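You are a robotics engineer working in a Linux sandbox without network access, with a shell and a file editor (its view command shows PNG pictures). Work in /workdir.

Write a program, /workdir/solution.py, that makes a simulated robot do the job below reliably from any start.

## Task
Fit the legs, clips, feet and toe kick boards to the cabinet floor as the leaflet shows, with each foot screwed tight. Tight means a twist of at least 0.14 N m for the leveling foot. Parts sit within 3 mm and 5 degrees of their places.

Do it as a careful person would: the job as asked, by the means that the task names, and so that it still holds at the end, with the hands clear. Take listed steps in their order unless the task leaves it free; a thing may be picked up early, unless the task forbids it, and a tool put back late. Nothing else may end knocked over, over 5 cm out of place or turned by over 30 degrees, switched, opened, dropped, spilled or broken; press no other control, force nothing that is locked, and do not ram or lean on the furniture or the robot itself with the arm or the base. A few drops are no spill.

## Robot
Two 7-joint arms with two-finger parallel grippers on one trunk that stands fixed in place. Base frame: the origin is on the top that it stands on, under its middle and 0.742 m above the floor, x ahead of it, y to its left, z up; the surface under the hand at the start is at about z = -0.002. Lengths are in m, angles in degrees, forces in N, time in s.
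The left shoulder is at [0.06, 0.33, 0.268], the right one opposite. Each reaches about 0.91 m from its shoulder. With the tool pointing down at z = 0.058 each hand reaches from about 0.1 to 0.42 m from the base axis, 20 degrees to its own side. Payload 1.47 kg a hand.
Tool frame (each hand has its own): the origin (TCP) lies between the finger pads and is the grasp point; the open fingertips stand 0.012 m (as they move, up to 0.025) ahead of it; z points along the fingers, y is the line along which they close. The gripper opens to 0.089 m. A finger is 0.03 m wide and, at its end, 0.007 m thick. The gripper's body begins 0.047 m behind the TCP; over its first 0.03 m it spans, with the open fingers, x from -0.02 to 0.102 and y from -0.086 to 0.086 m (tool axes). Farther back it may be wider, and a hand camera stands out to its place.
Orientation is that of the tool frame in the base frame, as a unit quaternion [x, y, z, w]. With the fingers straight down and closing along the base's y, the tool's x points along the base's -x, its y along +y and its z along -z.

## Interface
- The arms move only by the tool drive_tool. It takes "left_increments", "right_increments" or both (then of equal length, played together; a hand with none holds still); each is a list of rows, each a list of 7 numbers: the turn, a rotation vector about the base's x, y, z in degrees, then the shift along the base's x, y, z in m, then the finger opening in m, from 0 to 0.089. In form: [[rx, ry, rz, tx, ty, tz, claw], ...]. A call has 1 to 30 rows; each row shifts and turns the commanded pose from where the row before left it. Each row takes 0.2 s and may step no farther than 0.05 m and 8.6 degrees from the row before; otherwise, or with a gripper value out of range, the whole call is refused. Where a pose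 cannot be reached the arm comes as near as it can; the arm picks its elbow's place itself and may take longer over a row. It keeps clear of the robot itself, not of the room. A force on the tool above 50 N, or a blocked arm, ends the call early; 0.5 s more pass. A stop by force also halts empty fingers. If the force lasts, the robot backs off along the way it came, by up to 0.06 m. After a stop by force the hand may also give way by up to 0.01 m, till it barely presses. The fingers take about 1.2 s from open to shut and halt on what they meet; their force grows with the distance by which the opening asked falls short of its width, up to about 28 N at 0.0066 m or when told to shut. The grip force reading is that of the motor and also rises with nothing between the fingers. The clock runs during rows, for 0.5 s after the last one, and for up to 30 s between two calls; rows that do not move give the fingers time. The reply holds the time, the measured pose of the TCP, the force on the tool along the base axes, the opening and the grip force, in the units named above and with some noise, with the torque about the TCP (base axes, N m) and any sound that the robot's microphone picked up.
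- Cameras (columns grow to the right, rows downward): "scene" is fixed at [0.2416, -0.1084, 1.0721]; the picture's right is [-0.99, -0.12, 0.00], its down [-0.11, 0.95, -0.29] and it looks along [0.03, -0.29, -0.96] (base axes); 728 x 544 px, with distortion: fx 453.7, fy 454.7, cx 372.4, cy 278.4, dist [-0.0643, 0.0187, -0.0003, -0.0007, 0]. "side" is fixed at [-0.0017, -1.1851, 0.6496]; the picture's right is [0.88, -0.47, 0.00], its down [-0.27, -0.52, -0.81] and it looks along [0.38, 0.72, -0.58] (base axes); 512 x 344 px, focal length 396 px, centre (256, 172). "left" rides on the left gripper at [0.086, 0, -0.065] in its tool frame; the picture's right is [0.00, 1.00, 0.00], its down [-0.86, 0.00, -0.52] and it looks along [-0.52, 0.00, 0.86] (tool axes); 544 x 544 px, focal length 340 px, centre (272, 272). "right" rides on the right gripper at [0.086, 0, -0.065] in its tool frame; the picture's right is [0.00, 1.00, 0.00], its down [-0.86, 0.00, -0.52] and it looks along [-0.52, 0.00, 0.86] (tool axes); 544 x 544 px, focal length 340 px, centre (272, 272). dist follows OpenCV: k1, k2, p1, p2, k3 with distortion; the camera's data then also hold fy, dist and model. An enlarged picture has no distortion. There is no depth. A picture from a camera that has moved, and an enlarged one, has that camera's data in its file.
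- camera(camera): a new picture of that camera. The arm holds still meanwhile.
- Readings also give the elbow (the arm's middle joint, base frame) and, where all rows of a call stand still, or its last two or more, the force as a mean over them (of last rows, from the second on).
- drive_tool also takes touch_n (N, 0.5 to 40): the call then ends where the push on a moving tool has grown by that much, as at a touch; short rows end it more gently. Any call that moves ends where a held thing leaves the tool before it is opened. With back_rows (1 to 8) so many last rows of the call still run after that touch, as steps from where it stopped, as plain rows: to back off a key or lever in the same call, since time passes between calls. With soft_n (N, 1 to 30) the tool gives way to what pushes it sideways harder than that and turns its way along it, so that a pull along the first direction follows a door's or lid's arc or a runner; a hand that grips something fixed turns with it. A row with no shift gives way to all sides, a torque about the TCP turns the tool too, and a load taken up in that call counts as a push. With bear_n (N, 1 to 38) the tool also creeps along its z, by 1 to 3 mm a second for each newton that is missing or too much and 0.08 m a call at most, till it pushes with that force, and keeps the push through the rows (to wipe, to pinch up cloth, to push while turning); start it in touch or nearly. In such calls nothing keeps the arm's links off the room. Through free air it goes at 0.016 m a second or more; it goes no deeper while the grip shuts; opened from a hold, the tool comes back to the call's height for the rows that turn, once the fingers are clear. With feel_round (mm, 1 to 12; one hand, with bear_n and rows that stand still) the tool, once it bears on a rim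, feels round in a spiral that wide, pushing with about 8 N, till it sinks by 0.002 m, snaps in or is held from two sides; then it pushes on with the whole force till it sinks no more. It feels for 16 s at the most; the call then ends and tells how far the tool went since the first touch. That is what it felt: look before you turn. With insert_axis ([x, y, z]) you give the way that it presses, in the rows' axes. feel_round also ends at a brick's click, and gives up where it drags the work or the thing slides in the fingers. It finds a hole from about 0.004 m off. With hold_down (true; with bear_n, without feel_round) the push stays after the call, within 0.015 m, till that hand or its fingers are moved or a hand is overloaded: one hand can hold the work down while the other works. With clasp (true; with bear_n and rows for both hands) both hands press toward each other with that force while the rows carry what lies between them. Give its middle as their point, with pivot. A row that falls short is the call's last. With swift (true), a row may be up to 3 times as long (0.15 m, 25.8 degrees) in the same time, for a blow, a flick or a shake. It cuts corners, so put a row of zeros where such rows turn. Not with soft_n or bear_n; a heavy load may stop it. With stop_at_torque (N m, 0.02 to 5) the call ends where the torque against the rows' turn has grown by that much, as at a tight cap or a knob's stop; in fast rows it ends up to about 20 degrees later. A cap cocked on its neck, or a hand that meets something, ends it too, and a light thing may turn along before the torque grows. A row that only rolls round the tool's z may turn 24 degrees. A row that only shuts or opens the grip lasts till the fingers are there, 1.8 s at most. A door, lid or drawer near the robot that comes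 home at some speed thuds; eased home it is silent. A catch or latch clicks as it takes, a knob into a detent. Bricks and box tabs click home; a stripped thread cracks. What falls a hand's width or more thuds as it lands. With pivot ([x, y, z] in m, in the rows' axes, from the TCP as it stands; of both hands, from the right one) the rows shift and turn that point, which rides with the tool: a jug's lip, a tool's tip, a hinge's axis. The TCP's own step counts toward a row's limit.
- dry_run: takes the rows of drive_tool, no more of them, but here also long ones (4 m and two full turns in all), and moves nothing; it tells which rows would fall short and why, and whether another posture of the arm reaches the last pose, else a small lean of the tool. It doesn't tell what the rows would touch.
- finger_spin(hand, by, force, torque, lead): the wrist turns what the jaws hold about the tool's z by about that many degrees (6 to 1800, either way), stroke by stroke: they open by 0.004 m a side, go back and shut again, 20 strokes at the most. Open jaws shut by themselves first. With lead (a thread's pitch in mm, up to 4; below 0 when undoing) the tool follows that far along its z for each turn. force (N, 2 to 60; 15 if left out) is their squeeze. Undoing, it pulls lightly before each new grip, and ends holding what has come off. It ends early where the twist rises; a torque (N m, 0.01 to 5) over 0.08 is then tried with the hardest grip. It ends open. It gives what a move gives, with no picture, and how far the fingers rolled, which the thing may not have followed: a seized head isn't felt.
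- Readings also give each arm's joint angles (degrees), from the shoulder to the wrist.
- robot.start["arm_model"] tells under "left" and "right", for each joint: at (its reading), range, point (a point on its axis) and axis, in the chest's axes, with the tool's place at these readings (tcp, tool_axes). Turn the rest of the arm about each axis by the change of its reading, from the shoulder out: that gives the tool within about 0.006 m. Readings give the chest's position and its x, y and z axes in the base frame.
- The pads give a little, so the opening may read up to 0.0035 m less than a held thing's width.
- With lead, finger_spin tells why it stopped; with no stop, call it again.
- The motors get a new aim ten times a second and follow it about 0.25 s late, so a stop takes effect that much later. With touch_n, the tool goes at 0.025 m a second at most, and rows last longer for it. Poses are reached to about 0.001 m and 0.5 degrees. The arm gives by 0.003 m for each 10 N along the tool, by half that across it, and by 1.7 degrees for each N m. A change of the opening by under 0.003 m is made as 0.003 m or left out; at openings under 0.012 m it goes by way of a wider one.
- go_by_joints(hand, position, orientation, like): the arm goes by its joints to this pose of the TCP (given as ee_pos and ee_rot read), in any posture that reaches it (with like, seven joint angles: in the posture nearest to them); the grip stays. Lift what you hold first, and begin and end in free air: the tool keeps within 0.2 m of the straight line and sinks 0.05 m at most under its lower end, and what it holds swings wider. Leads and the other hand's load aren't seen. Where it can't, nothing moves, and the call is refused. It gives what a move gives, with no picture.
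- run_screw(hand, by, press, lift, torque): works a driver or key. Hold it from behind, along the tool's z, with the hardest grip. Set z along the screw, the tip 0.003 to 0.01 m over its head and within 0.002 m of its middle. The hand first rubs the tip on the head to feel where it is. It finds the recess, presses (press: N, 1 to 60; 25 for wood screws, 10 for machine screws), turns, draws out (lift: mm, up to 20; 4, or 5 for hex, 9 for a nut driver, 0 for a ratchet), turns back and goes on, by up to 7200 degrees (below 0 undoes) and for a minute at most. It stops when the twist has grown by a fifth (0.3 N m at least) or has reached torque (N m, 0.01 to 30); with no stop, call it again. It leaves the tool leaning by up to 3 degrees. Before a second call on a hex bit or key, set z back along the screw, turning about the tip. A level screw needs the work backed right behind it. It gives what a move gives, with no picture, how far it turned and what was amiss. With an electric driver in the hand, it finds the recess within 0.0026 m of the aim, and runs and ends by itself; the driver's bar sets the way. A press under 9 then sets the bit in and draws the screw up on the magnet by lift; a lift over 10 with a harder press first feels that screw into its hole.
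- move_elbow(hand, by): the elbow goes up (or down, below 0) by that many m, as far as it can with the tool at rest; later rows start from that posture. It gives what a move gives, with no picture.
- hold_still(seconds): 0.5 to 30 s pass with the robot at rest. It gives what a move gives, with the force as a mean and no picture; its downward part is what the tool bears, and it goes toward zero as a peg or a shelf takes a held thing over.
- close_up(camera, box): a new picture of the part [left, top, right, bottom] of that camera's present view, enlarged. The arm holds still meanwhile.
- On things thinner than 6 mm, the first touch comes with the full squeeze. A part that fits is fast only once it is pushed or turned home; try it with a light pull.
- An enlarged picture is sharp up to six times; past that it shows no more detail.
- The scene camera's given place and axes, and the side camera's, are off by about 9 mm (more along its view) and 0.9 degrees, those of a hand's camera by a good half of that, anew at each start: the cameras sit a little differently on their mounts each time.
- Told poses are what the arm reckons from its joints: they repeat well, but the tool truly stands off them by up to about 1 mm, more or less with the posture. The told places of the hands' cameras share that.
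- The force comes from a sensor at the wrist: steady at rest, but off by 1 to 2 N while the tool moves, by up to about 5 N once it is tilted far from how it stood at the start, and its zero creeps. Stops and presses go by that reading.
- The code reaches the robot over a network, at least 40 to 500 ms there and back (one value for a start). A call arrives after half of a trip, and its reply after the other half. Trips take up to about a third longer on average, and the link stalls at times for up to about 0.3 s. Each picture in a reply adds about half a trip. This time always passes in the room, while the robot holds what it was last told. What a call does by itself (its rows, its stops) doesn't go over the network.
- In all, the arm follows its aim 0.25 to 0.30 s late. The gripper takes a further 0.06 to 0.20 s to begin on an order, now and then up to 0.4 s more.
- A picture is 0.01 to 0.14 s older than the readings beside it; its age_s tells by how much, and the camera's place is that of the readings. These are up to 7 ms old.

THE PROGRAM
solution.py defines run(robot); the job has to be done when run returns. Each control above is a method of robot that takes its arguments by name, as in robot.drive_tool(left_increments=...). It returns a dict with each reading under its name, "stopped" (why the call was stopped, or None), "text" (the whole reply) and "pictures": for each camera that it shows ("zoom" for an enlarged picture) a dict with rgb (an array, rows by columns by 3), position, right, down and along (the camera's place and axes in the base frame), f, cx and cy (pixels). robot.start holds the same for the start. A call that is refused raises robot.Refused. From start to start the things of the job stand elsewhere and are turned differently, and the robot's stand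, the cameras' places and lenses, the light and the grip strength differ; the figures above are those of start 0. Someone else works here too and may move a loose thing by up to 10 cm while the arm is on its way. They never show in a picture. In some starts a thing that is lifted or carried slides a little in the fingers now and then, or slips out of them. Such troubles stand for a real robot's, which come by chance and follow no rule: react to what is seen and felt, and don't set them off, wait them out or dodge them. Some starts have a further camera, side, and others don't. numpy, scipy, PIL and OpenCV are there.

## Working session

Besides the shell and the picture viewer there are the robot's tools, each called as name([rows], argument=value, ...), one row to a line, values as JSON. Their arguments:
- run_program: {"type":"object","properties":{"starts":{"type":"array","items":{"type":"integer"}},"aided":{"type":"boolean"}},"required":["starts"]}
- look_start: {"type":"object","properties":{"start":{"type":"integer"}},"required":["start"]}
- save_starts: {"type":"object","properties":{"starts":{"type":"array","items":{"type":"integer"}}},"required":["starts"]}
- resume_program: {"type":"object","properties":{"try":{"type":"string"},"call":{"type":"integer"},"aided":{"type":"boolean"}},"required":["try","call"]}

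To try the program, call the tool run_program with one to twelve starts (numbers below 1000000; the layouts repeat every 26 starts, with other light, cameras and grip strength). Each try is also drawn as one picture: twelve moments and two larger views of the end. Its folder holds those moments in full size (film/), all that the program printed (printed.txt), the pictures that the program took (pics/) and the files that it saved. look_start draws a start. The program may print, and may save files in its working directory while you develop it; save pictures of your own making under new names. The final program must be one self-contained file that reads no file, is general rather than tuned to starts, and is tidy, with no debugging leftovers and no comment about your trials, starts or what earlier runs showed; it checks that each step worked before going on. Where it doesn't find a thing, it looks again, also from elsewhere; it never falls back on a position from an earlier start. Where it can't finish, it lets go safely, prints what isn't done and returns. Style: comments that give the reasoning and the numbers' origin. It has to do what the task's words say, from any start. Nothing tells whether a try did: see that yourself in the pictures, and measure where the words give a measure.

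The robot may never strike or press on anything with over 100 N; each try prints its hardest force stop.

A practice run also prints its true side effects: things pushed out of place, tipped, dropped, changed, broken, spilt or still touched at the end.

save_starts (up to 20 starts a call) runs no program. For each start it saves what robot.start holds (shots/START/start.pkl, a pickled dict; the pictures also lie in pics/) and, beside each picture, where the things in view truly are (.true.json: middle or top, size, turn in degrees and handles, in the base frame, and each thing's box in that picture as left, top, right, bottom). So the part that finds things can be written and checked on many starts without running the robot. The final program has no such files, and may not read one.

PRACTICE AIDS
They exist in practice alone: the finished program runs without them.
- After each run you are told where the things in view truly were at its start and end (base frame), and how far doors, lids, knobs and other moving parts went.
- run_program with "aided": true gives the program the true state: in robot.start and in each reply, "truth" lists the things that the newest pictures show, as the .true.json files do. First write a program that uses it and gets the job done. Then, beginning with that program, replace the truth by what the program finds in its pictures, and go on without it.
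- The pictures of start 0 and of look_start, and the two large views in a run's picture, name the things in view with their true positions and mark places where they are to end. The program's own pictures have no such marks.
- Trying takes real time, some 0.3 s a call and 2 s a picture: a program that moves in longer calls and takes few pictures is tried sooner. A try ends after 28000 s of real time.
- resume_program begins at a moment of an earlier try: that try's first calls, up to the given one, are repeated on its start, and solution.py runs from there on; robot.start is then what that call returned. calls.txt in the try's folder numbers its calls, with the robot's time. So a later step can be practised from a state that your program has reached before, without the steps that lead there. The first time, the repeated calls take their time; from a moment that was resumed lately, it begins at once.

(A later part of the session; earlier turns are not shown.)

```bash
cd /workdir && cat src/30_parts.py src/50_motion.py
```

```text
# ---------------------------------------------------------------- the things of the job

def edges_of(block, rounding=0.0, hollow=False):
    """Points on a block's edges: each with the normals of the two faces that meet there, the
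    radius by which the edge is rounded, and whether it shows other than as an outline.
    Of a hollow, only the rim round its mouth is given."""
    x, y, z = np.eye(3)
    core = block.half - rounding
    rows = []
    if block.round:
        around = turn('z', np.linspace(0, 360, int(10 + block.half[0]), False))[:, :3, 0]
        for out, up in itertools.product(around, (z,) if hollow else (z, -z)):
            rows.append([*(out + up) * core, *(-out if hollow else out), *up, rounding, 1])
        if not hollow:
            for a, b, height in itertools.product((x, -x), (y, -y), (-0.6, -0.2, 0.2, 0.6)):
                rows.append([*z * core * height, *a, *b, block.half[0], 0])
    else:
        for a, b in itertools.combinations((x, -x, y, -y, -z, z), 2):
            along = np.cross(a, b) * core
            if along.any() and (b is z or not hollow):
                count = int(1.7 * norm(along) ** 0.5)
                for share in (2 * np.arange(count) + 1) / count - 1:
                    rows.append([*(a + b) * core + 0.93 * share * along,
                                 *(-a if hollow else a), *b, rounding, 1])
    rows = np.array(rows)
    rotation = block.pose[:3, :3].T
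    return np.c_[apply(block.pose, rows[:, :3]), rows[:, 3:6] @ rotation,
                 rows[:, 6:9] @ rotation, rows[:, 9:]]


def square_ring(outer, inner, low, high):
    wall = box((outer - inner) / 2, outer, low, high, (outer + inner) / 4)
    return [wall.at(turn('z', angle)) for angle in (0, 90, 180, 270)]


class Kind:
    """The shape and looks of one kind of thing.

    marks: points on its top, by colour.  rests: the ways it can lie, as turns from upright.
    spins: how many turns about its z leave it alike.  twin: a turn that leaves it nearly alike.
    """

    def __init__(self, name, count, colour, blocks, edges, holes=(), marks=None, rests=(),
                 spins=1, twin=None):
        self.name, self.count, self.colour, self.blocks = name, count, colour, blocks
        self.spins, self.twin = spins, twin
        edges = np.vstack(edges)
        # Where one block carries on another's face there is no edge to be seen.
        beside = edges[:, :3] + (edges[:, 9:10] + 0.6) * edges[:, 3:6] - 0.3 * edges[:, 6:9]
        self.edges = np.vstack([edges[self.distance(beside) > 0],
                                *[edges_of(hole, hollow=True) for hole in holes]])
        self.skin = np.vstack([edges_of(block)[:, :3] for block in blocks])
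        low, high = self.skin.min(0), self.skin.max(0)
        self.middle, self.size = (low + high) / 2, (high - low).max()
        self.rests = [self.resting(rest) for rest in (np.eye(4), *rests)]
        self.grain = max(3.0, self.size / 55)  # The step of the coarse search.
        # Random points, brought to the surface along the slope of the distance.
        points = np.random.default_rng(0).uniform(low - 2, high + 2, (9000, 3))
        for hole in holes:
            points = points[(hole.distance(points) > 2) | (not hole.round)]
        points = points[np.abs(self.distance(points) - 1) < 1][:400]
        depth = self.distance(points)[:, None]
        normals = unit(self.distance(points[:, None] + 0.01 * np.eye(3)) - depth)
        self.marks = {colour: (points - depth * normals, normals)}
        for key, at in (marks or {}).items():
            self.marks[key] = np.array(at, float), np.tile([0, 0, 1], (len(at), 1))

    def distance(self, points):
        return np.min([block.distance(points) for block in self.blocks], 0)

    def resting(self, rotation):
        """Its pose when turned like this on a table, with its middle over the origin."""
        x, y, _ = rotation[:3, :3] @ self.middle
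        return shift(-x, -y, -(self.skin @ rotation[2, :3]).min()) @ rotation

    def outline(self, pose, eye):
        """The edge points that show from the eye, and the way out across each edge."""
        eye = apply(inv(pose), eye)[0]
        centres, a, b, radii, creases = np.split(self.edges, [3, 6, 9, 10], 1)
        sight = unit(eye - centres)
        faces = sum((normal * sight).sum(1, keepdims=True) > 0 for normal in (a, b))
        across = unit(np.cross(np.cross(a, b), sight))
        across *= np.sign((across * (a + b)).sum(1, keepdims=True) + 1e-9)
        out = np.where(faces == 1, across, unit(a + b))
        points = centres + radii * out
        hidden = self.hides(np.vstack([points + out, centres + (radii + 0.7) * (a + b) * creases]),
                            eye).reshape(2, -1).all(0)
        shows = ((faces == 1) | (faces * creases == 2))[:, 0] & ~hidden
        return apply(pose, points[shows]), across[shows] @ pose[:3, :3].T

    def tops(self, colour, pose, eye):
        """The marks that face up and show from the eye. Side faces mirror the green mat."""
        points, normals = self.marks[colour]
        points = (points + 0.5 * normals)[normals @ pose[2, :3] > 0.4]
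        return apply(pose, points[~self.hides(points, apply(inv(pose), eye)[0])])

    def hides(self, points, eye):
        return np.any([block.hides(points, eye, 0.2) for block in self.blocks], 0)

    def balls(self, pose):
        return np.c_[apply(pose, self.skin[::2]), np.zeros(len(self.skin[::2]))]


# All sizes were measured in close-ups of the parts. Each kind's frame is under its middle when
# it stands upright; the clip's is under the middle of its square.
SOCKETS = [shift(x, y, 21) for x in (-90, 90) for y in (-52.3, 52.3)]
EYE = 33.0  # From the middle of a clip's square to its eye, along x.
PIN = 16.0  # From a board's mid-plane to its pins, along y.


def make_floor():
    panel, plate, socket = box(260, 230, 0, 18), box(68, 50, -3, 0), box(42, 42, 0, 18)
    screws = [cylinder(7, 0, 1, x).at(place) for place in SOCKETS for x in (-28, 28)]
    blocks = [panel, *[block.at(place) for place in SOCKETS for block in (plate, socket)]]
    marks = {'wood': list(itertools.product((-120, -30, 30, 120), (-105, 0, 105), [18])),
             'black': [place[:3, 3] + [x, y, 9] for place in SOCKETS
                       for x in (-12, 12) for y in (-12, 12)]}
    return Kind('cabinet floor', 1, 'wood', blocks, [edges_of(block) for block in blocks], screws,
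                marks, spins=2)


def make_leg():
    bar = box(30, 30, 0, 85)
    return Kind('leg', 4, 'grey', [bar], [edges_of(bar, 1.5)],
                holes=[cylinder(19.5, 84, 85), cylinder(16.5, 60, 84.6)],
                rests=[turn('y', 90)], spins=4, twin=shift(z=85) @ turn('y', 180))


def make_clip():
    neck, eye = box(8, 10, 0, 14, 23), cylinder(15.6, 0, 14, EYE)
    edges = [edges_of(block) for block in (box(40.2, 40.2, 0, 14), neck, eye)]
    flip = shift(z=14) @ turn('x', 180)
    holes = [hole.at(side) for side in (np.eye(4), flip)
             for hole in (box(31.2, 31.2, 0, 14), cylinder(8.2, 0, 13.6, EYE))]
    return Kind('clip', 4, 'white', [*square_ring(40.2, 31.2, 0, 14), neck, eye], edges, holes,
                rests=[turn('y', -90), turn('x', 90), turn('x', -90)])


def make_foot():
    head, stem, tip = cylinder(43.8, 22.5, 35), cylinder(14.6, 3, 22.5), cylinder(9, 0, 3)
    # It can also lie on rim and tip, stand on its rim like a wheel, or lie on its head.
    return Kind('foot', 4, 'black', [head, stem, tip], [edges_of(head, 1), edges_of(stem, 1)],
                rests=[shift(z=5), turn('y', 51), turn('y', 90), turn('y', 180)], spins=24)


def make_board():
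    plank = box(260, 12, 0, 90)
    brackets = [box(10, 14.5, 38, 42, x, 13.25) for x in (-90, 90)]
    pins = [cylinder(6, 21, 38, x, PIN) for x in (-90, 90)]
    return Kind('board', 2, 'black', [plank, *brackets, *pins],
                [edges_of(block) for block in (plank, *brackets)],
                rests=[shift(z=5), turn('x', 90)], twin=turn('z', 180))


def make_holder():
    bar = box(44, 260, 0, 26)
    holes = [cylinder(18, 5, 26, 0, y) for y in (-108, -36, 36, 108)]
    return Kind('foot holder', 1, 'wood', [bar], [edges_of(bar)], holes, spins=2)


def make_stand():
    rails = [box(150, 15, 0, 17, 0, y) for y in (-14.5, 14.5)]
    return Kind('board stand', 2, 'wood', rails, [edges_of(rail) for rail in rails], spins=2)


def make_leaflet():
    base = box(420, 193, 0, 3)
    sheet = box(420, 3, 0, 302).at(shift(y=-95, z=1) @ turn('x', -29))
    ribs = [box(4, 96 - y, 0, 1.6 * (y + 96), x, (96 + y) / 2)
            for x in (-140, 140) for y in (-50, 0, 30)]
    return Kind('leaflet', 3, 'white', [base, sheet, *ribs], [edges_of(base), edges_of(sheet)])


FLOOR, LEG, CLIP, FOOT, BOARD = make_floor(), make_leg(), make_clip(), make_foot(), make_board()
HOLDER, STAND, LEAFLET = make_holder(), make_stand(), make_leaflet()


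class Thing:
    def __init__(self, kind, pose):
        self.kind, self.pose = kind, pose
        self.seat = None  # Once it is fitted: its place in the cabinet floor's frame.

    def blocks(self):
        return [block.at(self.pose) for block in self.kind.blocks]

    def middle(self):
        return apply(self.pose, self.kind.middle)[0]
# ---------------------------------------------------------------- moving

# What stands on the table at the robot's own place, sized from pictures: the camera pole with
# its foot and bracket, and each arm's flange and cable plug.
FIXTURES = [cylinder(104, -20, 48, -5), box(185, 56, -20, 104, -30),
            cylinder(46, 0, 1000).at(shift(-8, 0, 100) @ turn('y', -11.7))]
FIXTURES += [block for y in (-330, 330)
             for block in (cylinder(128, -20, 25, 60, y), box(70, 70, -20, 110, -5, y))]

# The least clearances. The tool reaches a pose to 1 mm and things are located to about 1 mm; the
# elbow gets only to within some degrees of the posture asked; and the robot refuses to bring a
# hand, which it takes as wide open, any nearer to its own links.
HAND_ROOM, ARM_ROOM, SELF_ROOM = 2.5, 15.0, 12.0
TRAVEL_ROOM = 22.0  # Extra on long moves, which cut corners.


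class Mover:
    """Moves the arms clear of the blocks that `obstacles` gives; the robot itself doesn't."""

    def __init__(self, robot, obstacles):
        self.robot, self.obstacles = robot, obstacles
        self.arms = [Arm('right', -1), Arm('left', 1)]
        self.random = np.random.default_rng(0)
        for arm in self.arms:
            arm.read(robot.start)
            arm.aim = arm.tool

    def other(self, arm):
        return self.arms[arm is self.arms[0]]

    def call(self, control, **arguments):
        reply = getattr(self.robot, control)(**arguments)
        if 'left_ee_pos' in reply:
            for arm in self.arms:
                arm.read(reply)
        return reply

    def drive(self, arm, *ends, pace=30.0, swing=8.0, rest=0, **options):
        """Straight tool moves through these poses, `pace` mm or `swing` degrees a row at most.
        Returns why the call was stopped, or None."""
        rows = []
        for end in ends:
            step = step_to(arm.aim, end)
            count = int(max(norm(step[:3]) / pace, norm(step[3:]) / swing) - 1e-6) + 1
            rows += [[*step[3:] / count, *step[:3] / count / 1000]] * count
            arm.aim = end
        rows = [[*map(float, row), arm.opening / 1000] for row in rows + [[0] * 6] * rest]
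        for first in range(0, len(rows), 30):
            options[f'{arm.name}_increments'] = rows[first:first + 30]
            stopped = self.call('drive_tool', **options)['stopped']
            if stopped:
                arm.aim = arm.tool
                return stopped
        return None

    def room(self, arm, postures, balls, blocks):
        """For each posture, the clearance to spare with these balls in the hand."""
        frames = arm.frames(postures)
        tools = frames[:, 6]
        open_hand = hand_balls(WIDEST)
        hand = apply(tools, open_hand[:, :3]), open_hand[:, 3]
        other = self.other(arm)
        there = other.frames(other.joints)
        other_hand = apply(there[:, 6], open_hand[::3, :3]), open_hand[::3, 3]
        links = arm.shells(frames, range(1, 6))
        own = np.min([ball_gap(*hand, *arm.shells(frames, range(5))),
                      ball_gap(*arm.shells(frames, (4, 5)), *arm.shells(frames, (0, 1))),
                      ball_gap(*hand, *other.shells(there)),
                      ball_gap(*links, *other.shells(there)) - ARM_ROOM,
                      ball_gap(*links, *other_hand) - FAR], 0)
        return np.min([own - SELF_ROOM, clearance(*links, blocks) - ARM_ROOM,
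                       clearance(apply(tools, balls[:, :3]), balls[:, 3], blocks) - HAND_ROOM], 0)

    def reach(self, arm, poses, balls, blocks):
        """The best joint path for straight moves through these poses and the clearance that it
        has to spare, or None."""
        postures = arm.postures(poses[0])
        # With joints 3 and 5 near zero the elbow is up and the wrist far from its stops.
        strain = (np.abs(postures) @ [0.05, 0, 0.3, 0, 0.1, 0, 0]
                  + np.maximum(np.abs(postures[:, 6]) - 150, 0))
        order = np.argsort(strain)[:60]
        if not len(order):
            return None
        room = self.room(arm, postures[order], balls, blocks)
        for i in np.argsort(strain[order] - 2 * np.minimum(room, TRAVEL_ROOM))[:12:3]:
            if room[i] < 0:
                continue
            path = postures[order[i]][None]
            for pose in poses[1:]:
                more = arm.follow(path[-1], pose)
                if more is None:
                    break
                path = np.vstack([path, more])
            else:
                spare = self.room(arm, path, balls, blocks).min()
                if spare >= 0:
                    return path, spare
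        return None

    def route(self, arm, goal, balls, blocks):
        """The postures to pass on the way to `goal`: the shortest clear chain through random
        ones round both ends, most of them with the hand higher up."""
        start = arm.joints
        nodes = start + self.random.choice([0, 0.5, 1], (240, 1)) * (goal - start)
        nodes += (self.random.normal([0, -15, 0, -25, 0, 35, 0], [20, 20, 10, 25, 20, 25, 40],
                                     nodes.shape) * self.random.uniform(0.2, 1.2, (240, 1)))
        nodes = np.clip(nodes, LOWEST + 10, HIGHEST - 10)
        downward = arm.frames(nodes)[:, 6, 2, 2] < -0.5
        ends = self.room(arm, [start, goal], balls, blocks)

        def clear(a, b):
            way = np.linspace(a, b, int(np.abs(b - a).max() / 3) + 2)
            # A tight end is left gradually: a quarter mm more for each degree away from it.
            needed = [spare - 3 + np.abs(way - end).max(1) / 4
                      for end, spare in zip((start, goal), ends)]
            return (self.room(arm, way, balls, blocks)
                    >= np.minimum(np.min(needed, 0), TRAVEL_ROOM)).all()

        if clear(start, goal):
            return [goal]
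        roomy = self.room(arm, nodes, balls, blocks) > min(TRAVEL_ROOM, ends.min() + 10)
        nodes = np.vstack([start, goal, nodes[downward & roomy]])
        # A stop on the way takes as long as 40 degrees of travel.
        costs = np.abs(nodes[:, None] - nodes).max(2) + 40
        checked = set()
        while len(checked) < 400:
            before = dijkstra(costs, indices=1, return_predecessors=True)[1]
            chain = [0]
            while chain[-1] > 1 or len(chain) == 1:
                chain.append(before[chain[-1]])
            if chain[-1] < 0:
                break
            for a, b in zip(chain, chain[1:]):
                if (a, b) not in checked:
                    checked.add((a, b))
                    if not clear(nodes[a], nodes[b]):
                        costs[a, b] = costs[b, a] = np.inf
                        break
            else:
                return list(nodes[chain[1:]])
        raise Setback(f'the {arm.name} arm has no clear way')

    def travel(self, arm, goal):
        """Goes by the joints to a posture, with whatever the hand holds."""
        balls = hand_balls(arm.width)
        if arm.held:
            balls = np.vstack([balls, arm.held.kind.balls(arm.hold)])
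        stops = self.route(arm, goal, balls, self.obstacles(arm.held))
        while stops:
            tools = arm.frames(np.linspace(arm.joints, stops[0], 9))[:, 6]
            way = tools[:, :3, 3]
            # go_by_joints takes another way if the tool strays 200 mm or sags 50 mm on this one.
            strays = norm(np.cross(way - way[0], unit(way[-1] - way[0])), axis=1).max()
            if strays > 150 or way[:, 2].min() < way[[0, -1], 2].min() - 35:
                stops.insert(0, (arm.joints + stops[0]) / 2)
                continue
            try:
                stopped = self.call(
                    'go_by_joints', hand=arm.name, position=(way[-1] / 1000).tolist(),
                    orientation=Rotation.from_matrix(tools[-1, :3, :3]).as_quat().tolist(),
                    like=(stops.pop(0) * arm.signs).tolist())['stopped']
            except self.robot.Refused as refusal:
                raise Setback(f'a move was refused: {refusal}') from None
            arm.aim = arm.tool if stopped else tools[-1]
            if stopped:
                raise Setback(stopped)
```

```bash
cd /workdir && cat src/40_vision.py src/45_scene.py
```

```text
# ---------------------------------------------------------------- seeing

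# Colours as ranges of log(red / green), log(blue / green) and log(green), less the green mat's:
# that takes out the light and the camera's cast. Read from pictures of each material.
COLOURS = {'mat': ((-0.10, -0.05, -1.0), (0.05, 0.03, 0.4)),
           'wood': ((0.18, -0.45, -0.8), (0.50, -0.14, 0.8)),
           'black': ((0.13, 0.03, -3.0), (0.25, 0.14, 0.05)),
           'grey': ((0.11, 0.06, -0.1), (0.22, 0.14, 0.5)),
           'white': ((0.12, -0.02, 0.35), (0.25, 0.17, 1.2))}
COLOUR_FADE = np.float32([0.06, 0.05, 0.3])  # Beyond its range a colour fades out over this.
CORNERS = np.array(list(itertools.product((-1, 1), repeat=3)))


def tones(rgb):
    red, green, blue = cv2.split(np.log(cv2.GaussianBlur(np.float32(rgb), (0, 0), 0.9) + 4))
    return np.dstack([red - green, blue - green, green])


def faint(brightness):
    """The step in grey levels that counts as half an edge; the grain makes a third of it."""
    return 3 + 0.065 * brightness


def sample(image, pixels):
    """The image at these sub-pixel places (a 2D array of them)."""
    return cv2.remap(image, np.float32(pixels), None, cv2.INTER_LINEAR,
                     borderMode=cv2.BORDER_REPLICATE)


def told_pose(picture):
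    pose = shift(*1000 * np.array(picture['position']))
    axes = np.array([picture['right'], picture['down'], picture['along']]).T
    pose[:3, :3] = Rotation.from_matrix(axes).as_matrix()
    return pose


class Camera:
    """A hand's camera: where it is said to sit, how far it is off that, and how it shows the mat."""

    def __init__(self, picture, tool):
        self.mount = inv(tool) @ told_pose(picture)
        self.f, self.centre = picture['f'], np.array([picture['cx'], picture['cy']])
        self.error = np.eye(4)
        self.mats = []

    def mat_tone(self, tone):
        """The cast stays the same, but the exposure changes from picture to picture."""
        tone = tone[::4, ::4]
        green = (tone[..., 0] + tone[..., 1] < -0.18) & (tone[..., 0] < -0.06)
        if green.mean() > 0.15 or not self.mats:
            self.mats.append(np.median(tone[green], 0))
        return np.float32([*np.median(self.mats, 0)[:2], self.mats[-1][2]])


class View:
    """A picture, with the robot's own parts (balls) marked in it."""

    def __init__(self, picture, camera, balls):
        self.camera, self.told = camera, told_pose(picture)
        # The told centre counts from the picture's corner, OpenCV from its first pixel's middle.
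        self.f, self.centre = picture['f'], np.array([picture['cx'], picture['cy']]) - 0.5
        self.shape = picture['rgb'].shape[1::-1]
        tone = tones(picture['rgb'])
        self.tone = tone - camera.mat_tone(tone)
        # Grey parts can be just as bright as the mat, so hue gets more weight than brightness.
        mix = np.float32([[0.33, 0.33, 0.33], [1.5, -1.5, 0], [0, -0.8, 0.8]])
        self.image = cv2.GaussianBlur(np.float32(picture['rgb']), (0, 0), 0.7) @ mix.T
        self.balls = balls
        self.mark_robot()

    def mark_robot(self):
        self.robot_depth = np.full(self.tone.shape[:2], 1e4, np.float32)
        pixels, depths = self.project(self.balls[:, :3])
        for i in np.argsort(-depths):
            radius = 1.15 * self.balls[i, 3]
            if depths[i] > 2 * radius and np.abs(pixels[i]).max() < 5000:
                cv2.circle(self.robot_depth, tuple(map(int, pixels[i])),
                           int(radius * self.f / depths[i]), float(depths[i]), -1)

    def pose(self):
        return self.told @ self.camera.error

    def project(self, points):
        pose = self.pose()
        local = (points - pose[:3, 3]) @ pose[:3, :3]
        return local[..., :2] / np.maximum(local[..., 2:], 1) * self.f + self.centre, local[..., 2]

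    def sees(self, points, blocks=()):
        """Which points are in the picture and hidden neither by the robot nor by these blocks."""
        pixels, depths = self.project(points)
        seen = ((pixels > 4) & (pixels < np.subtract(self.shape, 5))).all(1) & (depths > 20)
        if seen.any():
            seen &= depths < sample(self.robot_depth, pixels[None].round())[0]
            eye, middle = self.pose()[:3, 3], points.mean(0)
            line, spread = unit(middle - eye), norm(points - middle, axis=1).max()
            for block in blocks:
                off = block.pose[:3, 3] - eye
                if norm(off - off @ line * line) < spread + norm(block.half):
                    seen &= ~block.hides(points, eye, -0.5)
        return seen

    def likeness(self, colour, pixels=None):
        """From 0 to 1, how well the picture has this colour: all over, or at these places."""
        tone = self.tone if pixels is None else sample(self.tone, pixels)
        low, high = np.float32(COLOURS[colour])
        beyond = np.maximum(low - tone, tone - high) / COLOUR_FADE
        return np.clip(1 - np.maximum(np.maximum(beyond[..., 0], beyond[..., 1]), beyond[..., 2]),
                       0, 1)

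    def outline(self, kind, pose, blocks):
        if not self.sees(apply(pose, kind.skin[::7])).any():
            return (), ()
        points, across = kind.outline(pose, self.pose()[:3, 3])
        seen = self.sees(points, blocks)
        return points[seen], across[seen]

    def evidence(self, kind, known, table):
        """For the coarse search, a small picture and the matrix that projects into it. It holds
        the kind's colour, the heading of level edges (as cosine and sine of twice the angle) and
        a weight, which is 0 on the robot and on what the known things account for."""
        weight = self.robot_depth > 5000
        for thing in known:
            covered = np.zeros(weight.shape, np.uint8)
            for block in thing.blocks():
                pixels, depths = self.project(apply(block.pose, block.half * CORNERS))
                if depths.min() > 10:
                    cv2.fillConvexPoly(covered, cv2.convexHull(np.int32(pixels)), 1)
            if thing.kind.colour != kind.colour and thing.kind is not LEAFLET:
                covered[cv2.dilate(self.likeness(kind.colour), np.ones((7, 7))) > 0.5] = 0
            weight &= cv2.dilate(covered, np.ones((3, 3))) == 0
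        pose = self.pose()
        size = min(int(self.shape[0] * (pose[2, 3] - table) / self.f * 2 / kind.grain), 544)
        scale = size / self.shape[0]
        image, like, weight = (cv2.resize(np.float32(each), None, fx=scale, fy=scale,
                                          interpolation=cv2.INTER_AREA)
                               for each in (self.image, self.likeness(kind.colour), weight))
        f, (cx, cy) = self.f * scale, (self.centre + 0.5) * scale - 0.5
        v, u = np.indices(like.shape, np.float32)[..., None]
        du, dv = cv2.Sobel(image, -1, 1, 0) / 4, cv2.Sobel(image, -1, 0, 1) / 4
        right, down, along = np.complex64(pose[0, :3] + 1j * pose[1, :3])
        edge = ((du * right + dv * down - (du * (u - cx) + dv * (v - cy)) / f * along) ** 2).sum(2)
        edge /= np.abs(edge) + faint(image[..., 0]) ** 2
        return (np.float32(np.dstack([like, edge.real, edge.imag, weight > 0]) * weight[..., None]),
                np.array([[f, 0, cx], [0, f, cy], [0, 0, 1]]) @ inv(pose)[:3])

    def find_edges(self, points, across, colour, reach):
        """For each point: how far across (mm) the picture's edge is, how clear it is (0 to 1)
        and how large a pixel is there. Near edges with the thing's colour inside are preferred."""
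        pixel = self.project(points)[1] / self.f
        reach = np.maximum(reach, 2.5 * pixel)
        count = int(np.clip(np.median(reach / pixel), 5, 30))
        steps = np.arange(-count - 1, count + 2) / count
        offsets = steps * reach[:, None]
        pixels = self.project(points[:, None] + offsets[..., None] * across[:, None])[0]
        # The contrast over two pixels, averaged along the edge to quieten the grain.
        way = unit(pixels[:, -1:] - pixels[:, :1])
        side = 2 * way[..., ::-1] * [1, -1]
        span = way * np.maximum(reach / count / pixel, 1)[:, None, None]
        contrast = norm(sum(sample(self.image, pixels + k * side + span)
                            - sample(self.image, pixels + k * side - span)
                            for k in (-1, 0, 1)), axis=2) / 3
        before, here, after = contrast[:, :-2], contrast[:, 1:-1], contrast[:, 2:]
        weak = faint(sample(self.image, pixels[:, 1:-1])[..., 0])
        clear = (here >= before) * (here > after) * here ** 2 / (here ** 2 + weak ** 2)
        inside = self.likeness(colour, pixels[:, 1:-1] - 1.5 * span)
        pick = (clear * (0.5 + inside) * np.exp(-1.5 * steps[1:-1] ** 2)).argmax(1)
        pick = np.arange(len(points)), pick
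        peak = (before - after)[pick] / (2 * (before + after - 2 * here)[pick] - 1e-6)
        return offsets[:, 1:-1][pick] + np.clip(peak, -1, 1) * reach / count, clear[pick], pixel


def levers(frame, points, across):
    """How far each point goes across its edge for a unit step in each of a frame's six ways."""
    points, across = (points - frame[:3, 3]) @ frame[:3, :3], across @ frame[:3, :3]
    return np.c_[across, np.radians(np.cross(points, across))]


def fit(kind, pose, views, blocks, play, reaches, frame=None, cameras=()):
    """Moves a thing till its edges lie on those in the views (Gauss-Newton), and returns its pose.

    play: how far off it may be in the six ways of `frame` (by default level, at its middle).
    reaches: how far to look for edges in each round.  cameras: their errors are fitted too.
    """
    frame = shift(*Thing(kind, pose).middle()) if frame is None else frame
    # The task gives a hand camera's error as about 5 mm and 0.5 degrees.
    firmness = np.concatenate([play, *[(4, 4, 4, 0.5, 0.5, 0.5)] * len(cameras)]) ** -2.0
    state = np.concatenate([np.zeros(6), *[step_to(np.eye(4), each.error) for each in cameras]])
    in_frame = inv(frame) @ pose
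    for reach in reaches:
        rows, misses, weights, scales = [], [], [], []
        for view in views:
            points, across = view.outline(kind, pose, blocks)
            if len(points) < 8:
                continue
            miss, clear, pixel = view.find_edges(points, across, kind.colour, reach)
            rows.append(np.hstack([levers(frame, points, across),
                                   *[-levers(view.pose(), points, across) * (each is view.camera)
                                     for each in cameras]]))
            misses.append(miss)
            # An edge is found to about a pixel, and the shapes are right to about 0.3 mm.
            weights.append(clear / (pixel ** 2 + 0.3 ** 2))
            scales.append(np.maximum(reach / 3, 0.7 * pixel))
        if not rows:
            break
        rows = np.vstack(rows)
        misses, weights, scales = map(np.concatenate, (misses, weights, scales))
        step = np.zeros(len(state))
        for width in (3, 1.5, 1, 1):  # Edges that disagree with the rest count less and less.
            weighted = rows.T * weights / (1 + ((misses - rows @ step) / scales / width) ** 2) ** 2
            step = np.linalg.solve(weighted @ rows + np.diag(firmness),
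                                   weighted @ misses - firmness * state)
        state += step
        pose = frame @ moved(np.eye(4), state[:6]) @ in_frame
        for camera, error in zip(cameras, state[6:].reshape(-1, 6)):
            camera.error = moved(np.eye(4), error)
    return pose


def match(kind, pose, views, blocks):
    """From 0 to 1, how well the views show the thing there: edges in place, and colours right."""
    hits, colours = [], {colour: [] for colour in kind.marks}
    for view in views:
        points, across = view.outline(kind, pose, blocks)
        if len(points) < 8:
            continue
        slack = kind.grain / 4
        miss, clear, pixel = view.find_edges(points, across, kind.colour, 2 * slack)
        hits.extend(clear * np.exp(-0.5 * (miss / np.maximum(pixel, slack)) ** 2))
        for colour in kind.marks:
            marks = kind.tops(colour, pose, view.pose()[:3, 3])
            marks = marks[view.sees(marks, blocks)]
            if len(marks):
                colours[colour].extend(view.likeness(colour, view.project(marks[None])[0])[0])
    shares = [np.mean(values) for values in colours.values() if values]
    # A handful of edge points proves nothing, so ten misses are added.
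    return np.sum(hits) / (len(hits) + 10) * np.mean(shares) if shares else 0.0


def guesses(kind, rests, views, known, table, area, count):
    """Rough poses for a kind of thing within an area (two corners), the likeliest first.

    The views are laid over each other on level planes. On the plane through a real edge or top
    face they agree, and there each way that the thing can lie is tried at each place.
    """
    grain = kind.grain
    rim = int(kind.size * 0.75 / grain) + 2
    low = np.array(area[0]) - rim * grain
    nx, ny = (np.subtract(area[1], area[0]) / grain).astype(int) + 1
    evidence = [view.evidence(kind, known, table) for view in views]

    @functools.cache
    def plane(level):
        grid = np.array([[grain, 0, low[0]], [0, grain, low[1]],
                         [0, 0, table + level * grain], [0, 0, 1]])
        *sums, weight = cv2.split(sum(
            cv2.warpPerspective(image, lens @ grid, (nx + 2 * rim, ny + 2 * rim),
                                flags=cv2.INTER_LINEAR | cv2.WARP_INVERSE_MAP)
            for image, lens in evidence))
        return np.array(sums) / (weight + 0.5)

    def at(points):
        for i, j, level in np.round(points / grain).astype(int) + [rim, rim, 0]:
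            yield plane(level)[:, j:j + ny, i:i + nx]

    found = []
    above = np.array([0, 0, 3000.0])
    for rest in rests:
        points, across = kind.outline(rest, above)
        tops = kind.tops(kind.colour, rest, above)[:24]
        some = np.random.default_rng(0).permutation(len(points))[:70]
        period = 360 / kind.spins if abs(rest[2, 2]) > 0.99 else 360
        best, best_yaw = np.zeros((2, ny, nx), np.float32)
        for yaw in np.arange(0, period, np.degrees(3 * grain / kind.size)):
            spin = turn('z', yaw)
            angles = np.float32(2 * (np.arctan2(across[some, 1], across[some, 0]) + np.radians(yaw)))
            edges = sum(cell[1] * np.cos(angle) + cell[2] * np.sin(angle)
                        for cell, angle in zip(at(apply(spin, points[some])), angles)) / len(some)
            score = edges * sum(cell[0] for cell in at(apply(spin, tops))) / len(tops)
            best_yaw[score > best] = yaw
            best = np.maximum(best, score)
        for j, i in np.argwhere((best == cv2.dilate(best, np.ones((7, 7)))) & (best > 0.04)):
            place = shift(area[0][0] + i * grain, area[0][1] + j * grain, table)
            found.append((best[j, i], place @ turn('z', float(best_yaw[j, i])) @ rest))
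    return sorted(found, key=lambda guess: -guess[0])[:count]
ABOVE = np.array([0, 0, 3000.0])
WORK_AREA = (-70, -950), (560, 560)  # As far as the arms reach with the tool down.
FRONT_AREA = (400, -950), (800, 900)
CONVINCING = 0.3  # Real things match by 0.4 to 0.8, chance likenesses by less than this.


class Scene:
    """The things on the table, as last seen."""

    def __init__(self):
        self.things = []
        self.table = 0.0
        self.floor = None

    def all(self, kind):
        return [thing for thing in self.things if thing.kind is kind]

    def blocks(self, *without):
        return FIXTURES + [block for thing in self.things if thing not in without
                           for block in thing.blocks()]

    def taken(self, kind, pose):
        """Whether a known thing is already where this one would be."""
        tops = kind.tops(kind.colour, pose, pose[:3, 3] + ABOVE)
        return np.mean(clearance(tops[:, None], np.zeros(1), self.blocks()) < 2) > 0.3

    def settle(self, kind, pose, views, blocks):
        """From a rough pose to the best one near it; returns its match, too."""
        grain = kind.grain
        # Holder and stands raise a thing by 5 mm, and it may lean on them.
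        loose = 1 if len(kind.rests) > 1 else 0.01
        play = grain, grain, loose, loose, loose, 3
        pose = fit(kind, pose, views, blocks, play, grain * np.array([2, 1.5, 1]))
        poses = [pose] if kind.twin is None else [pose, pose @ kind.twin]
        poses = [fit(kind, each, views, blocks, play, (grain, grain / 2)) for each in poses]
        return max([(match(kind, each, views, blocks), each) for each in poses],
                   key=lambda found: found[0])

    def search(self, kind, views, area):
        """Adds the things of a kind that the views show and that aren't known yet."""
        missing = kind.count - len(self.all(kind))
        rough = [pose for _, pose in guesses(kind, kind.rests, views, self.things, self.table, area, 40)
                 if not self.taken(kind, pose)][:2 * missing + 4]
        found = [self.settle(kind, pose, views, self.blocks()) for pose in rough]
        self.debug = []
        for score, pose in sorted(found, key=lambda each: -each[0]):
            if not self.taken(kind, pose):
                self.debug.append((score, pose))
                if score > CONVINCING and len(self.all(kind)) < kind.count:
                    self.things.append(Thing(kind, pose))
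```

```bash
cd /workdir && cat dev/h_survey.py dev/t_search.py dev/vt.py dev/build.py; cat /tmp/a.py
```

```text
import pickle,time
UNSEEN=[box(1200,2400,-50,110,400),box(600,2400,-50,275,740)]
MOUNT=shift(86,0,-65)@turn('y',-31.2)@turn('z',90)
def down(yaw,tilt=0): return turn('z',yaw)@turn('x',180)@turn('y',tilt)
def from_camera(x,y,z,yaw,tilt):
    T=down(yaw,tilt); T[:3,3]=np.array([x,y,z])-T[:3,:3]@MOUNT[:3,3]; return T
SURVEY={'right':[(110,-660,430,-90,20),(330,-770,450,-130,20),(320,-610,420,170,20),(540,-640,520,-100,20),(520,-380,520,-20,20),(320,-460,420,0,15),(320,-290,420,70,20),(320,-120,420,150,20),(170,-90,430,90,15)],
        'left':[(300,450,450,20,20),(500,270,520,90,20),(330,200,420,0,15),(170,90,430,-90,15),(320,40,420,-170,20),(480,-40,520,-90,20),(290,-200,430,-10,20)]}
def park(arm): return np.array([95*arm.side,-20,0,115,0,85,0.])
def run(robot):
    m=Mover(robot,lambda held=None:FIXTURES+UNSEEN); out=[]
    def save(arm,rep,key):
        out.append(dict(arm=arm.name,pic=rep['pictures'][key],joints={a.name:a.joints for a in m.arms},tool={a.name:a.tool for a in m.arms},width={a.name:a.width for a in m.arms},truth=rep.get('truth'),aim=arm.aim,zoom=key=='zoom'))
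    F=1000*np.array([t for t in robot.start['truth'] if t['name']=='cabinet floor'][0]['centre'])
    for arm in m.arms:
        if arm.tool[2,3]<345 and arm.tool[0,3]>250: m.drive(arm,shift(z=350-arm.tool[2,3])@arm.tool)
    for arm in m.arms[::-1]:
        m.travel(m.other(arm),park(m.other(arm)))
        for s in SURVEY[arm.name]:
            r=m.reach(arm,[from_camera(*s)],hand_balls(89),m.obstacles())
            if r is None: print('no',s); continue
            m.travel(arm,r[0][-1]); save(arm,m.call('camera',camera=arm.name),arm.name)
        C=[]
        for tilt,yaw in itertools.product((0,-20),range(0,360,30)):
            T=down(yaw,tilt); T[:3,3]=F-T[:3,:3]@(MOUNT@[0,-.25*390,390,1])[:3]
            r=m.reach(arm,[T],hand_balls(89),m.obstacles())
            if r and r[1]>12 and abs(r[0][0,6])<160: C.append((T,r[0][0]))
        pick=[C.pop(0)]
        while C and len(pick)<4: pick.append(C.pop(int(np.argmax([min(norm(step_to(c[0],p[0])[3:]) for p in pick) for c in C]))))
        pick.sort(key=lambda c:-c[1][6]*np.sign(arm.joints[6]))
        for T,q in pick:
            m.travel(arm,q); save(arm,m.call('close_up',camera=arm.name,box=[112,27,432,347]),'zoom')
    pickle.dump((out,robot.start.get('truth')),open('survey.pkl','wb'))
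import sys; sys.path.insert(0,'/workdir/dev')
from vt import *
for n in map(int,sys.argv[1:]):
    views,cams,truth=load(n); t=time.time()
    sv=[v for v in views if not v.raw.get('zoom')]
    g=guesses(FLOOR,FLOOR.rests,sv,[],-3,AREA,3)
    P=fit(FLOOR,g[0][1],views,FIXTURES,(20,20,10,.01,.01,5),(16,12,8,5,3,2,1,1),cameras=list(cams.values()))
    S=Scene(); S.things=[Thing(FLOOR,P)]; S.table=P[2,3]; [v.mark_robot() for v in views]; line=''
    for kind in (LEAFLET,HOLDER,BOARD,STAND,LEG,CLIP,FOOT):
        S.search(kind,sv,FRONT_AREA if kind is LEAFLET else WORK_AREA)
        TT=[1000*np.array(x['centre']) for x in truth if tpose(x)[0] is kind]; line+=' |'+kind.name.split()[-1][:4]
        for m,p in S.debug[:kind.count+1]:
            th=Thing(kind,p); d=min([norm((th.middle()-c)) for c in TT]+[999])
            line+=' %d%s%s'%(100*m,'' if d<2.5 else ':%.0f'%d if d<30 else 'X','t%.0f'%np.degrees(np.arccos(p[2,2])) if p[2,2]<.999 else '')
    print(n,'%.0fs'%(time.time()-t),line)
    pickle.dump(([(t.kind.name,t.pose) for t in S.things],{k:c.error for k,c in cams.items()}),open(f'/tmp/fit{n}.pkl','wb'))
import sys,pickle,time,glob; sys.path.insert(0,'/workdir/dev')
from sol import *
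import sol
np.set_printoptions(precision=2,suppress=True,linewidth=170)
KN={'floor':FLOOR,'leg':LEG,'clip':CLIP,'foot':FOOT,'board':BOARD,'holder':HOLDER,'stand':STAND,'leaflet':LEAFLET}
def tpose(t):
    k=KN.get(t['name'].split()[-1])
    if k is None: return None,None
    T=shift(*1000*np.array(t['centre']))@turn('z',t['yaw']-(90 if k is CLIP else 0))@shift(*-k.middle)
    return k,T
def robot_balls(v):
    B=[]
    for a in (Arm('right',-1),Arm('left',1)):
        c,r=a.shells(a.frames(v['joints'][a.name])); h=hand_balls(v['width'][a.name])
        B+=[np.c_[c[0],r],np.c_[apply(v['tool'][a.name],h[:,:3]),h[:,3]]]
    return np.vstack(B)
def load(n):
    f=glob.glob(f'/workdir/runs/01[01]_start{n}/survey.pkl')[0]; V,t0=pickle.load(open(f,'rb')); cams={}; views=[]; truth={}
    for v in V:
        if v['arm'] not in cams: cams[v['arm']]=Camera(v['pic'],v['tool'][v['arm']])
        w=View(v['pic'],cams[v['arm']],robot_balls(v)); w.rgb=v['pic']['rgb']; w.raw=v; views.append(w)
        for t in v['truth']: truth[t['name'],tuple(np.round(t['centre'],2))]=t
    return views,cams,list(truth.values())
def draw(view,things,blocks=(),sc=2,crop=None,size=None):
    im=cv2.resize(view.rgb[...,::-1].copy(),None,fx=sc,fy=sc,interpolation=cv2.INTER_CUBIC)
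    for t in things:
        P,_=view.outline(t.kind,t.pose,[b for o in things if o is not t for b in o.blocks()]+list(blocks))
        for p in view.project(P)[0]: cv2.circle(im,tuple(int(x*16) for x in (p+.5)*sc-.5),16,(0,0,255),-1,cv2.LINE_AA,4)
    if crop is not None:
        p,d=view.project(np.array(crop)); r=int(size*view.f/d*sc/2)
        im=cv2.getRectSubPix(im,(2*r,2*r),tuple(map(float,p*sc)))
    return im
def sheet(ims,cols,px,name='/workdir/v/a.jpg'):
    ims=[cv2.resize(i,(px,px),interpolation=cv2.INTER_AREA) for i in ims]; ims+=[ims[0]*0]*(-len(ims)%cols)
    cv2.imwrite(name,np.vstack([np.hstack(ims[i:i+cols]) for i in range(0,len(ims),cols)]))
AREA=((-70,-950),(560,560))
import glob,sys
src='\n\n'.join(open(f).read() for f in sorted(glob.glob('/workdir/src/*.py')))
open('/workdir/dev/sol.py','w').write(src)
if len(sys.argv)>1:
    for h in sys.argv[1:]:
        if h!='final': src+='\n\n'+open(f'/workdir/dev/{h}.py').read()
    open('/workdir/solution.py','w').write(src)
print(src.count('\n'),'lines')
import json,glob,pickle,cv2,numpy as np,sys
for s in map(int,sys.argv[1:]):
    fs=glob.glob(f'shots/{s}/pics/*.true.json')
    if not fs: continue
    seen={}
    for f in fs:
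        for t in json.load(open(f))['things']:
            seen[(t['name'],tuple(t['centre']))]=t
    d=pickle.load(open(f'shots/{s}/start.pkl','rb'))
    print('---',s,'L',d['left_ee_pos'],'R',d['right_ee_pos'],list(d['pictures']), d['arm_model']['right']['point'][0],d['chest position'])
    by={}
    for k in sorted(seen):
        t=seen[k]; by.setdefault(t['name'].split()[-1],[]).append('(%d,%d,%d|%d%s)'%(*[1000*c for c in t['centre']],t['yaw'],' T%d'%t['tilt'] if t['tilt'] else ''))
    print('  ',' '.join(k+':'+''.join(v) for k,v in by.items()))
```

```bash
cd /workdir && python3 /tmp/a.py 0 1 2 3 4 5 32 7 8 9 10 11 12 13 14 15 16 17 18 19 20 21 22 23 24 25 | grep -v '^---' | cat -n | sed 's/leaflet:[^ ]*//' | cut -c1-620; ls runs v
```

```text
     1	   floor:(320,-337,18|-90) leg:(86,-201,41|29)(156,-91,41|37)(297,17,41|16)(314,-70,41|-90)  foot:(105,-663,16|11)(197,-609,20|-153 T6)(233,-709,16|-85)(366,-720,16|-25) board:(328,-154,48|-176)(339,-530,48|3) clip:(144,-527,5|143)(259,-791,5|-30)(363,-825,5|-104)(454,-785,5|-35)
     2	   floor:(274,-309,10|-3) leg:(54,-211,33|177)(102,11,33|-59)(302,4,33|-173)(465,-252,33|105)  foot:(195,-501,8|165)(355,-658,8|85)(451,-744,8|77)(505,-607,6|-108 T51) board:(272,-137,41|-172)(373,-493,41|14) clip:(189,-767,-2|-50)(198,-651,-2|11)(263,-684,-2|4)(493,-669,-2|-75)
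     3	   floor:(369,-144,17|-88) leg:(87,58,40|39)(351,222,40|-164)(438,213,40|113) holder:(386,-421,11|-84)  foot:(187,-109,15|-137)(214,-550,15|-36)(412,-367,20|5 T90)(494,-410,20|-84) board:(333,90,48|170)(371,-312,48|5) clip:(195,-342,5|5)(357,-544,5|-15)(449,-585,5|111)(500,-494,5|11)
     4	   floor:(359,-209,17|-91) leg:(86,98,40|170)(93,-131,40|-32)(180,-141,40|-175)(314,187,40|39)  foot:(76,-458,15|-165)(189,-479,15|92)(470,-598,15|-12)(473,-496,20|-83) board:(314,17,47|-165)(359,-404,47|-2) clip:(171,-301,4|94)(192,-620,4|81)(275,-596,4|-99)(301,-672,4|111)
     5	   floor:(311,-362,19|-93) leg:(265,-87,42|-167)(384,-54,42|-4)(397,-117,42|71)(438,-204,42|159)  foot:(36,-434,17|124)(68,-747,17|-57)(81,-603,17|93)(323,-690,14|29 T51) board:(164,-58,44|72)(312,-547,49|-15) clip:(148,-754,6|5)(232,-784,6|-58)(318,-787,6|88)(389,-849,6|-3)
     6	   floor:(348,-359,17|-85) leg:(139,-219,40|20)(216,37,40|48)(359,-42,40|42)(415,-79,40|-79)  foot:(277,-742,15|106)(343,-737,15|-84)(397,-660,20|-89)(469,-658,20|-89) board:(194,-66,42|1)(340,-550,47|11) clip:(86,-717,4|-174)(130,-498,4|-178)(194,-788,4|-110)(448,-788,4|26)
     7	   floor:(373,-313,19|-85) leg:(87,-238,42|-145)(96,-132,42|118)(145,-60,42|-62)(279,89,42|-28)  foot:(147,-447,17|-112)(160,-717,17|25)(456,-709,17|97)(491,-627,22|-85) board:(339,-150,50|-173)(380,-555,50|-3) clip:(133,-522,7|-101)(221,-796,7|-30)(316,-742,7|140)(435,-787,7|68)
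     8	   floor:(335,-95,10|-86) leg:(151,139,33|-25)(160,-141,33|-57)(336,173,33|120)(339,247,33|132)  foot:(95,-520,8|-91)(167,-412,5|-34 T52)(416,-456,8|4)(421,-391,13|-84) board:(301,-280,40|12)(314,100,40|-176) clip:(214,-534,-3|-49)(341,-548,-3|-170)(408,-530,-3|101)(481,-458,-3|-2)
     9	   floor:(358,-407,19|-77) leg:(107,-206,42|-82)(125,-394,42|-139)(170,-95,42|-162)(347,-88,42|130) foot:(150,-624,17|-169)(191,-482,17|-91)(312,-792,17|-161)(502,-680,22|-84) tile:(287,260,4|-81) board:(318,-229,49|-178)(380,-616,49|14) clip:(139,-787,6|6)(235,-881,6|-40)(379,-799,6|0)(456,-830,6|-139)
    10	   floor:(327,33,15|-89) leg:(93,-27,38|-45)(133,185,38|-6)(202,351,38|89)(323,476,38|-90)  foot:(127,-103,13|0)(382,-260,18|-89)(447,-196,17|-176 T90)(448,-419,13|-50) board:(329,-164,46|3)(342,257,46|178) clip:(115,-218,3|-63)(202,-398,3|119)(323,-324,3|97)(365,-418,3|90)
    11	   floor:(286,-208,18|86) leg:(116,-167,41|54)(275,167,41|28)(386,96,41|121)(449,51,41|26)  foot:(-1,-528,16|89)(186,-671,16|147)(248,-595,16|8)(398,-498,21|-93) board:(215,3,48|175)(309,-408,48|-11) clip:(97,-438,5|37)(159,-547,5|-89)(319,-664,5|-38)(356,-583,5|93)
    12	   floor:(313,-28,18|-81) leg:(73,59,41|-161)(192,234,41|36)(288,409,41|-116)(326,250,41|170)  foot:(153,-183,16|3)(289,-508,16|120)(312,-435,16|9)(373,-362,13|-67 T51) board:(295,148,48|-179)(353,-219,48|5) clip:(131,-498,5|-83)(147,-419,5|-46)(410,-476,5|-64)(454,-391,5|-8)
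    13	   floor:(342,-355,16|-83) leg:(80,-141,39|-155)(147,-269,39|-149)(231,-43,39|-93)(301,75,39|-73)  foot:(139,-814,14|34)(179,-451,14|-44)(264,-768,14|29)(475,-788,14|90) board:(288,-150,46|180)(346,-530,46|9) clip:(115,-593,3|12)(347,-772,3|-12)(407,-718,3|7)(483,-695,3|-10)
    14	   stand:(326,-4,4|7) floor:(359,-171,15|-84) leg:(298,96,38|-12)(308,157,38|-43)(411,119,38|-126)(433,60,38|44) foot:(172,-499,10|-5 T51)(263,-450,17|-169 T90)(291,-600,13|16)(493,-665,13|-104) board:(93,142,40|-180)(304,-388,45|8) clip:(100,-568,2|86)(225,-676,2|-22)(398,-569,2|-87)(492,-585,2|15)
    15	   floor:(352,-35,14|-88) leg:(49,124,37|10)(127,164,37|86)(344,304,37|158)(411,332,37|21)  foot:(131,-153,12|-48)(287,-322,17|-92)(385,-285,9|70 T51)(408,-435,12|-63) board:(274,-218,44|4)(330,140,44|-174) clip:(131,-418,1|-78)(251,-504,1|158)(317,-422,1|81)(441,-516,1|159)
    16	   floor:(288,-338,18|-8) leg:(70,-164,41|-49)(313,83,41|94)(320,-40,41|83)(374,-72,41|-170)  foot:(10,-529,16|-167)(256,-822,16|48)(336,-643,21|-90)(408,-643,21|-90) board:(233,-503,44|173)(243,-46,44|84) clip:(58,-781,6|-107)(116,-702,6|-34)(370,-841,6|-22)(395,-753,6|2)
    17	   floor:(298,-1,10|-93) leg:(126,250,33|102)(270,265,33|-164)(279,410,33|17)(373,295,33|25)  foot:(81,-227,8|115)(330,-283,13|-96)(388,-458,8|-8)(402,-290,13|-96) board:(94,44,36|-93)(331,184,41|-178) clip:(93,-423,-2|-84)(231,-440,-2|159)(240,-346,-2|91)(351,-373,-2|34)
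    18	   floor:(297,-338,17|-5) leg:(198,-160,40|-104)(216,-46,40|12)(318,-27,40|-140)(415,-63,40|-74)  foot:(57,-462,15|-170)(74,-657,15|-131)(159,-726,15|16)(439,-653,12|74 T51) board:(294,96,42|-26)(318,-538,47|-4) clip:(276,-780,4|81)(294,-703,4|174)(368,-716,4|7)(446,-765,4|-12)
    19	   floor:(302,2,13|-83) leg:(172,347,36|-51)(210,294,36|81)(310,321,36|92)(414,275,36|96) holder:(378,-310,6|-81) foot:(139,-105,11|-114)(197,-326,11|-16)(425,-264,8|-2 T51)(463,-388,11|-36) board:(278,194,43|-172)(363,-181,43|11) clip:(147,-439,0|-111)(274,-447,0|17)(337,-395,0|5)(398,-476,0|159)
    20	   floor:(249,-262,18|-96) leg:(93,-222,41|129)(95,-165,41|-27)(253,40,41|-25)(272,131,41|-39)  foot:(4,-650,16|-135)(15,-554,16|-174)(243,-636,16|85)(337,-564,21|-91) board:(42,-462,43|169)(394,45,43|-96) clip:(102,-672,5|19)(180,-644,5|-2)(190,-727,5|-98)(317,-657,5|99)
    21	   floor:(330,-58,15|-91) leg:(124,198,38|84)(165,135,38|-150)(288,372,38|174)(410,327,38|92)  foot:(18,-222,13|19)(231,-526,13|122)(337,-294,18|2 T90)(346,-416,13|158) board:(255,-239,46|-7)(300,196,46|175) clip:(87,-76,3|-99)(147,-451,3|-128)(244,-433,3|16)(399,-501,3|20)
    22	   floor:(277,-322,11|-7) leg:(42,-224,34|176)(97,-82,34|-97)(277,-89,34|-31)(346,-72,34|34)  foot:(46,-497,9|-153)(99,-577,9|-53)(212,-617,6|-119 T51)(385,-622,6|-7 T51) board:(236,59,36|32)(296,-527,41|-6) clip:(97,-796,-2|-23)(189,-776,-2|-14)(305,-798,-2|27)(386,-758,-2|-4)
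    23	   stand:(320,95,7|7) floor:(274,-116,18|-165) leg:(72,-83,41|82)(254,224,41|-99)(322,210,41|116)(454,18,41|-40) foot:(184,-405,16|168)(286,-585,16|24)(476,-492,16|-34)(476,-372,21|-80) board:(321,88,48|-173)(368,-291,48|0) clip:(113,-468,5|-147)(260,-498,5|22)(353,-490,5|43)(371,-591,5|-67)
    24	   floor:(302,-267,17|-97) leg:(128,-152,40|-114)(139,-55,40|38)(255,11,40|178)(340,-5,40|41)  foot:(17,-584,15|110)(101,-530,20|-97 T90)(278,-730,15|95)(361,-624,19|174 T90) board:(217,-464,48|-6)(313,-82,48|166) clip:(52,-677,5|59)(147,-617,5|75)(246,-630,5|59)(346,-714,5|-7)
    25	   floor:(292,-318,17|94) leg:(156,-14,40|-166)(224,26,40|-141)(328,9,40|169)(361,106,40|68)  foot:(9,-504,15|2)(230,-771,15|-57)(236,-601,20|-103)(325,-570,12|-153 T51) board:(282,-496,48|-6)(290,-115,48|170) clip:(-3,-688,5|152)(94,-564,5|3)(268,-689,5|-22)(354,-780,5|60)
    26	   floor:(301,-181,16|-101) leg:(87,170,39|-65)(93,-64,39|132)(339,128,39|32)(422,-9,39|129)  foot:(35,-132,14|19)(270,-597,14|132)(292,-509,19|-92)(364,-512,19|-92) board:(247,-428,41|-5)(284,241,41|-3) clip:(15,-475,3|-169)(64,-603,3|89)(159,-633,3|-9)(357,-643,3|30)
runs:
003_start0
004_start0
005_start0
006_start0
007_start0
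008_start0
009_start0
009_start1
009_start2
009_start3
009_start4
009_start5
010_start0
010_start13
010_start16
010_start2
011_start1
011_start19
011_start21
011_start23
011_start4
011_start7
011_start8
011_start9

v:
a.jpg
a.png
```

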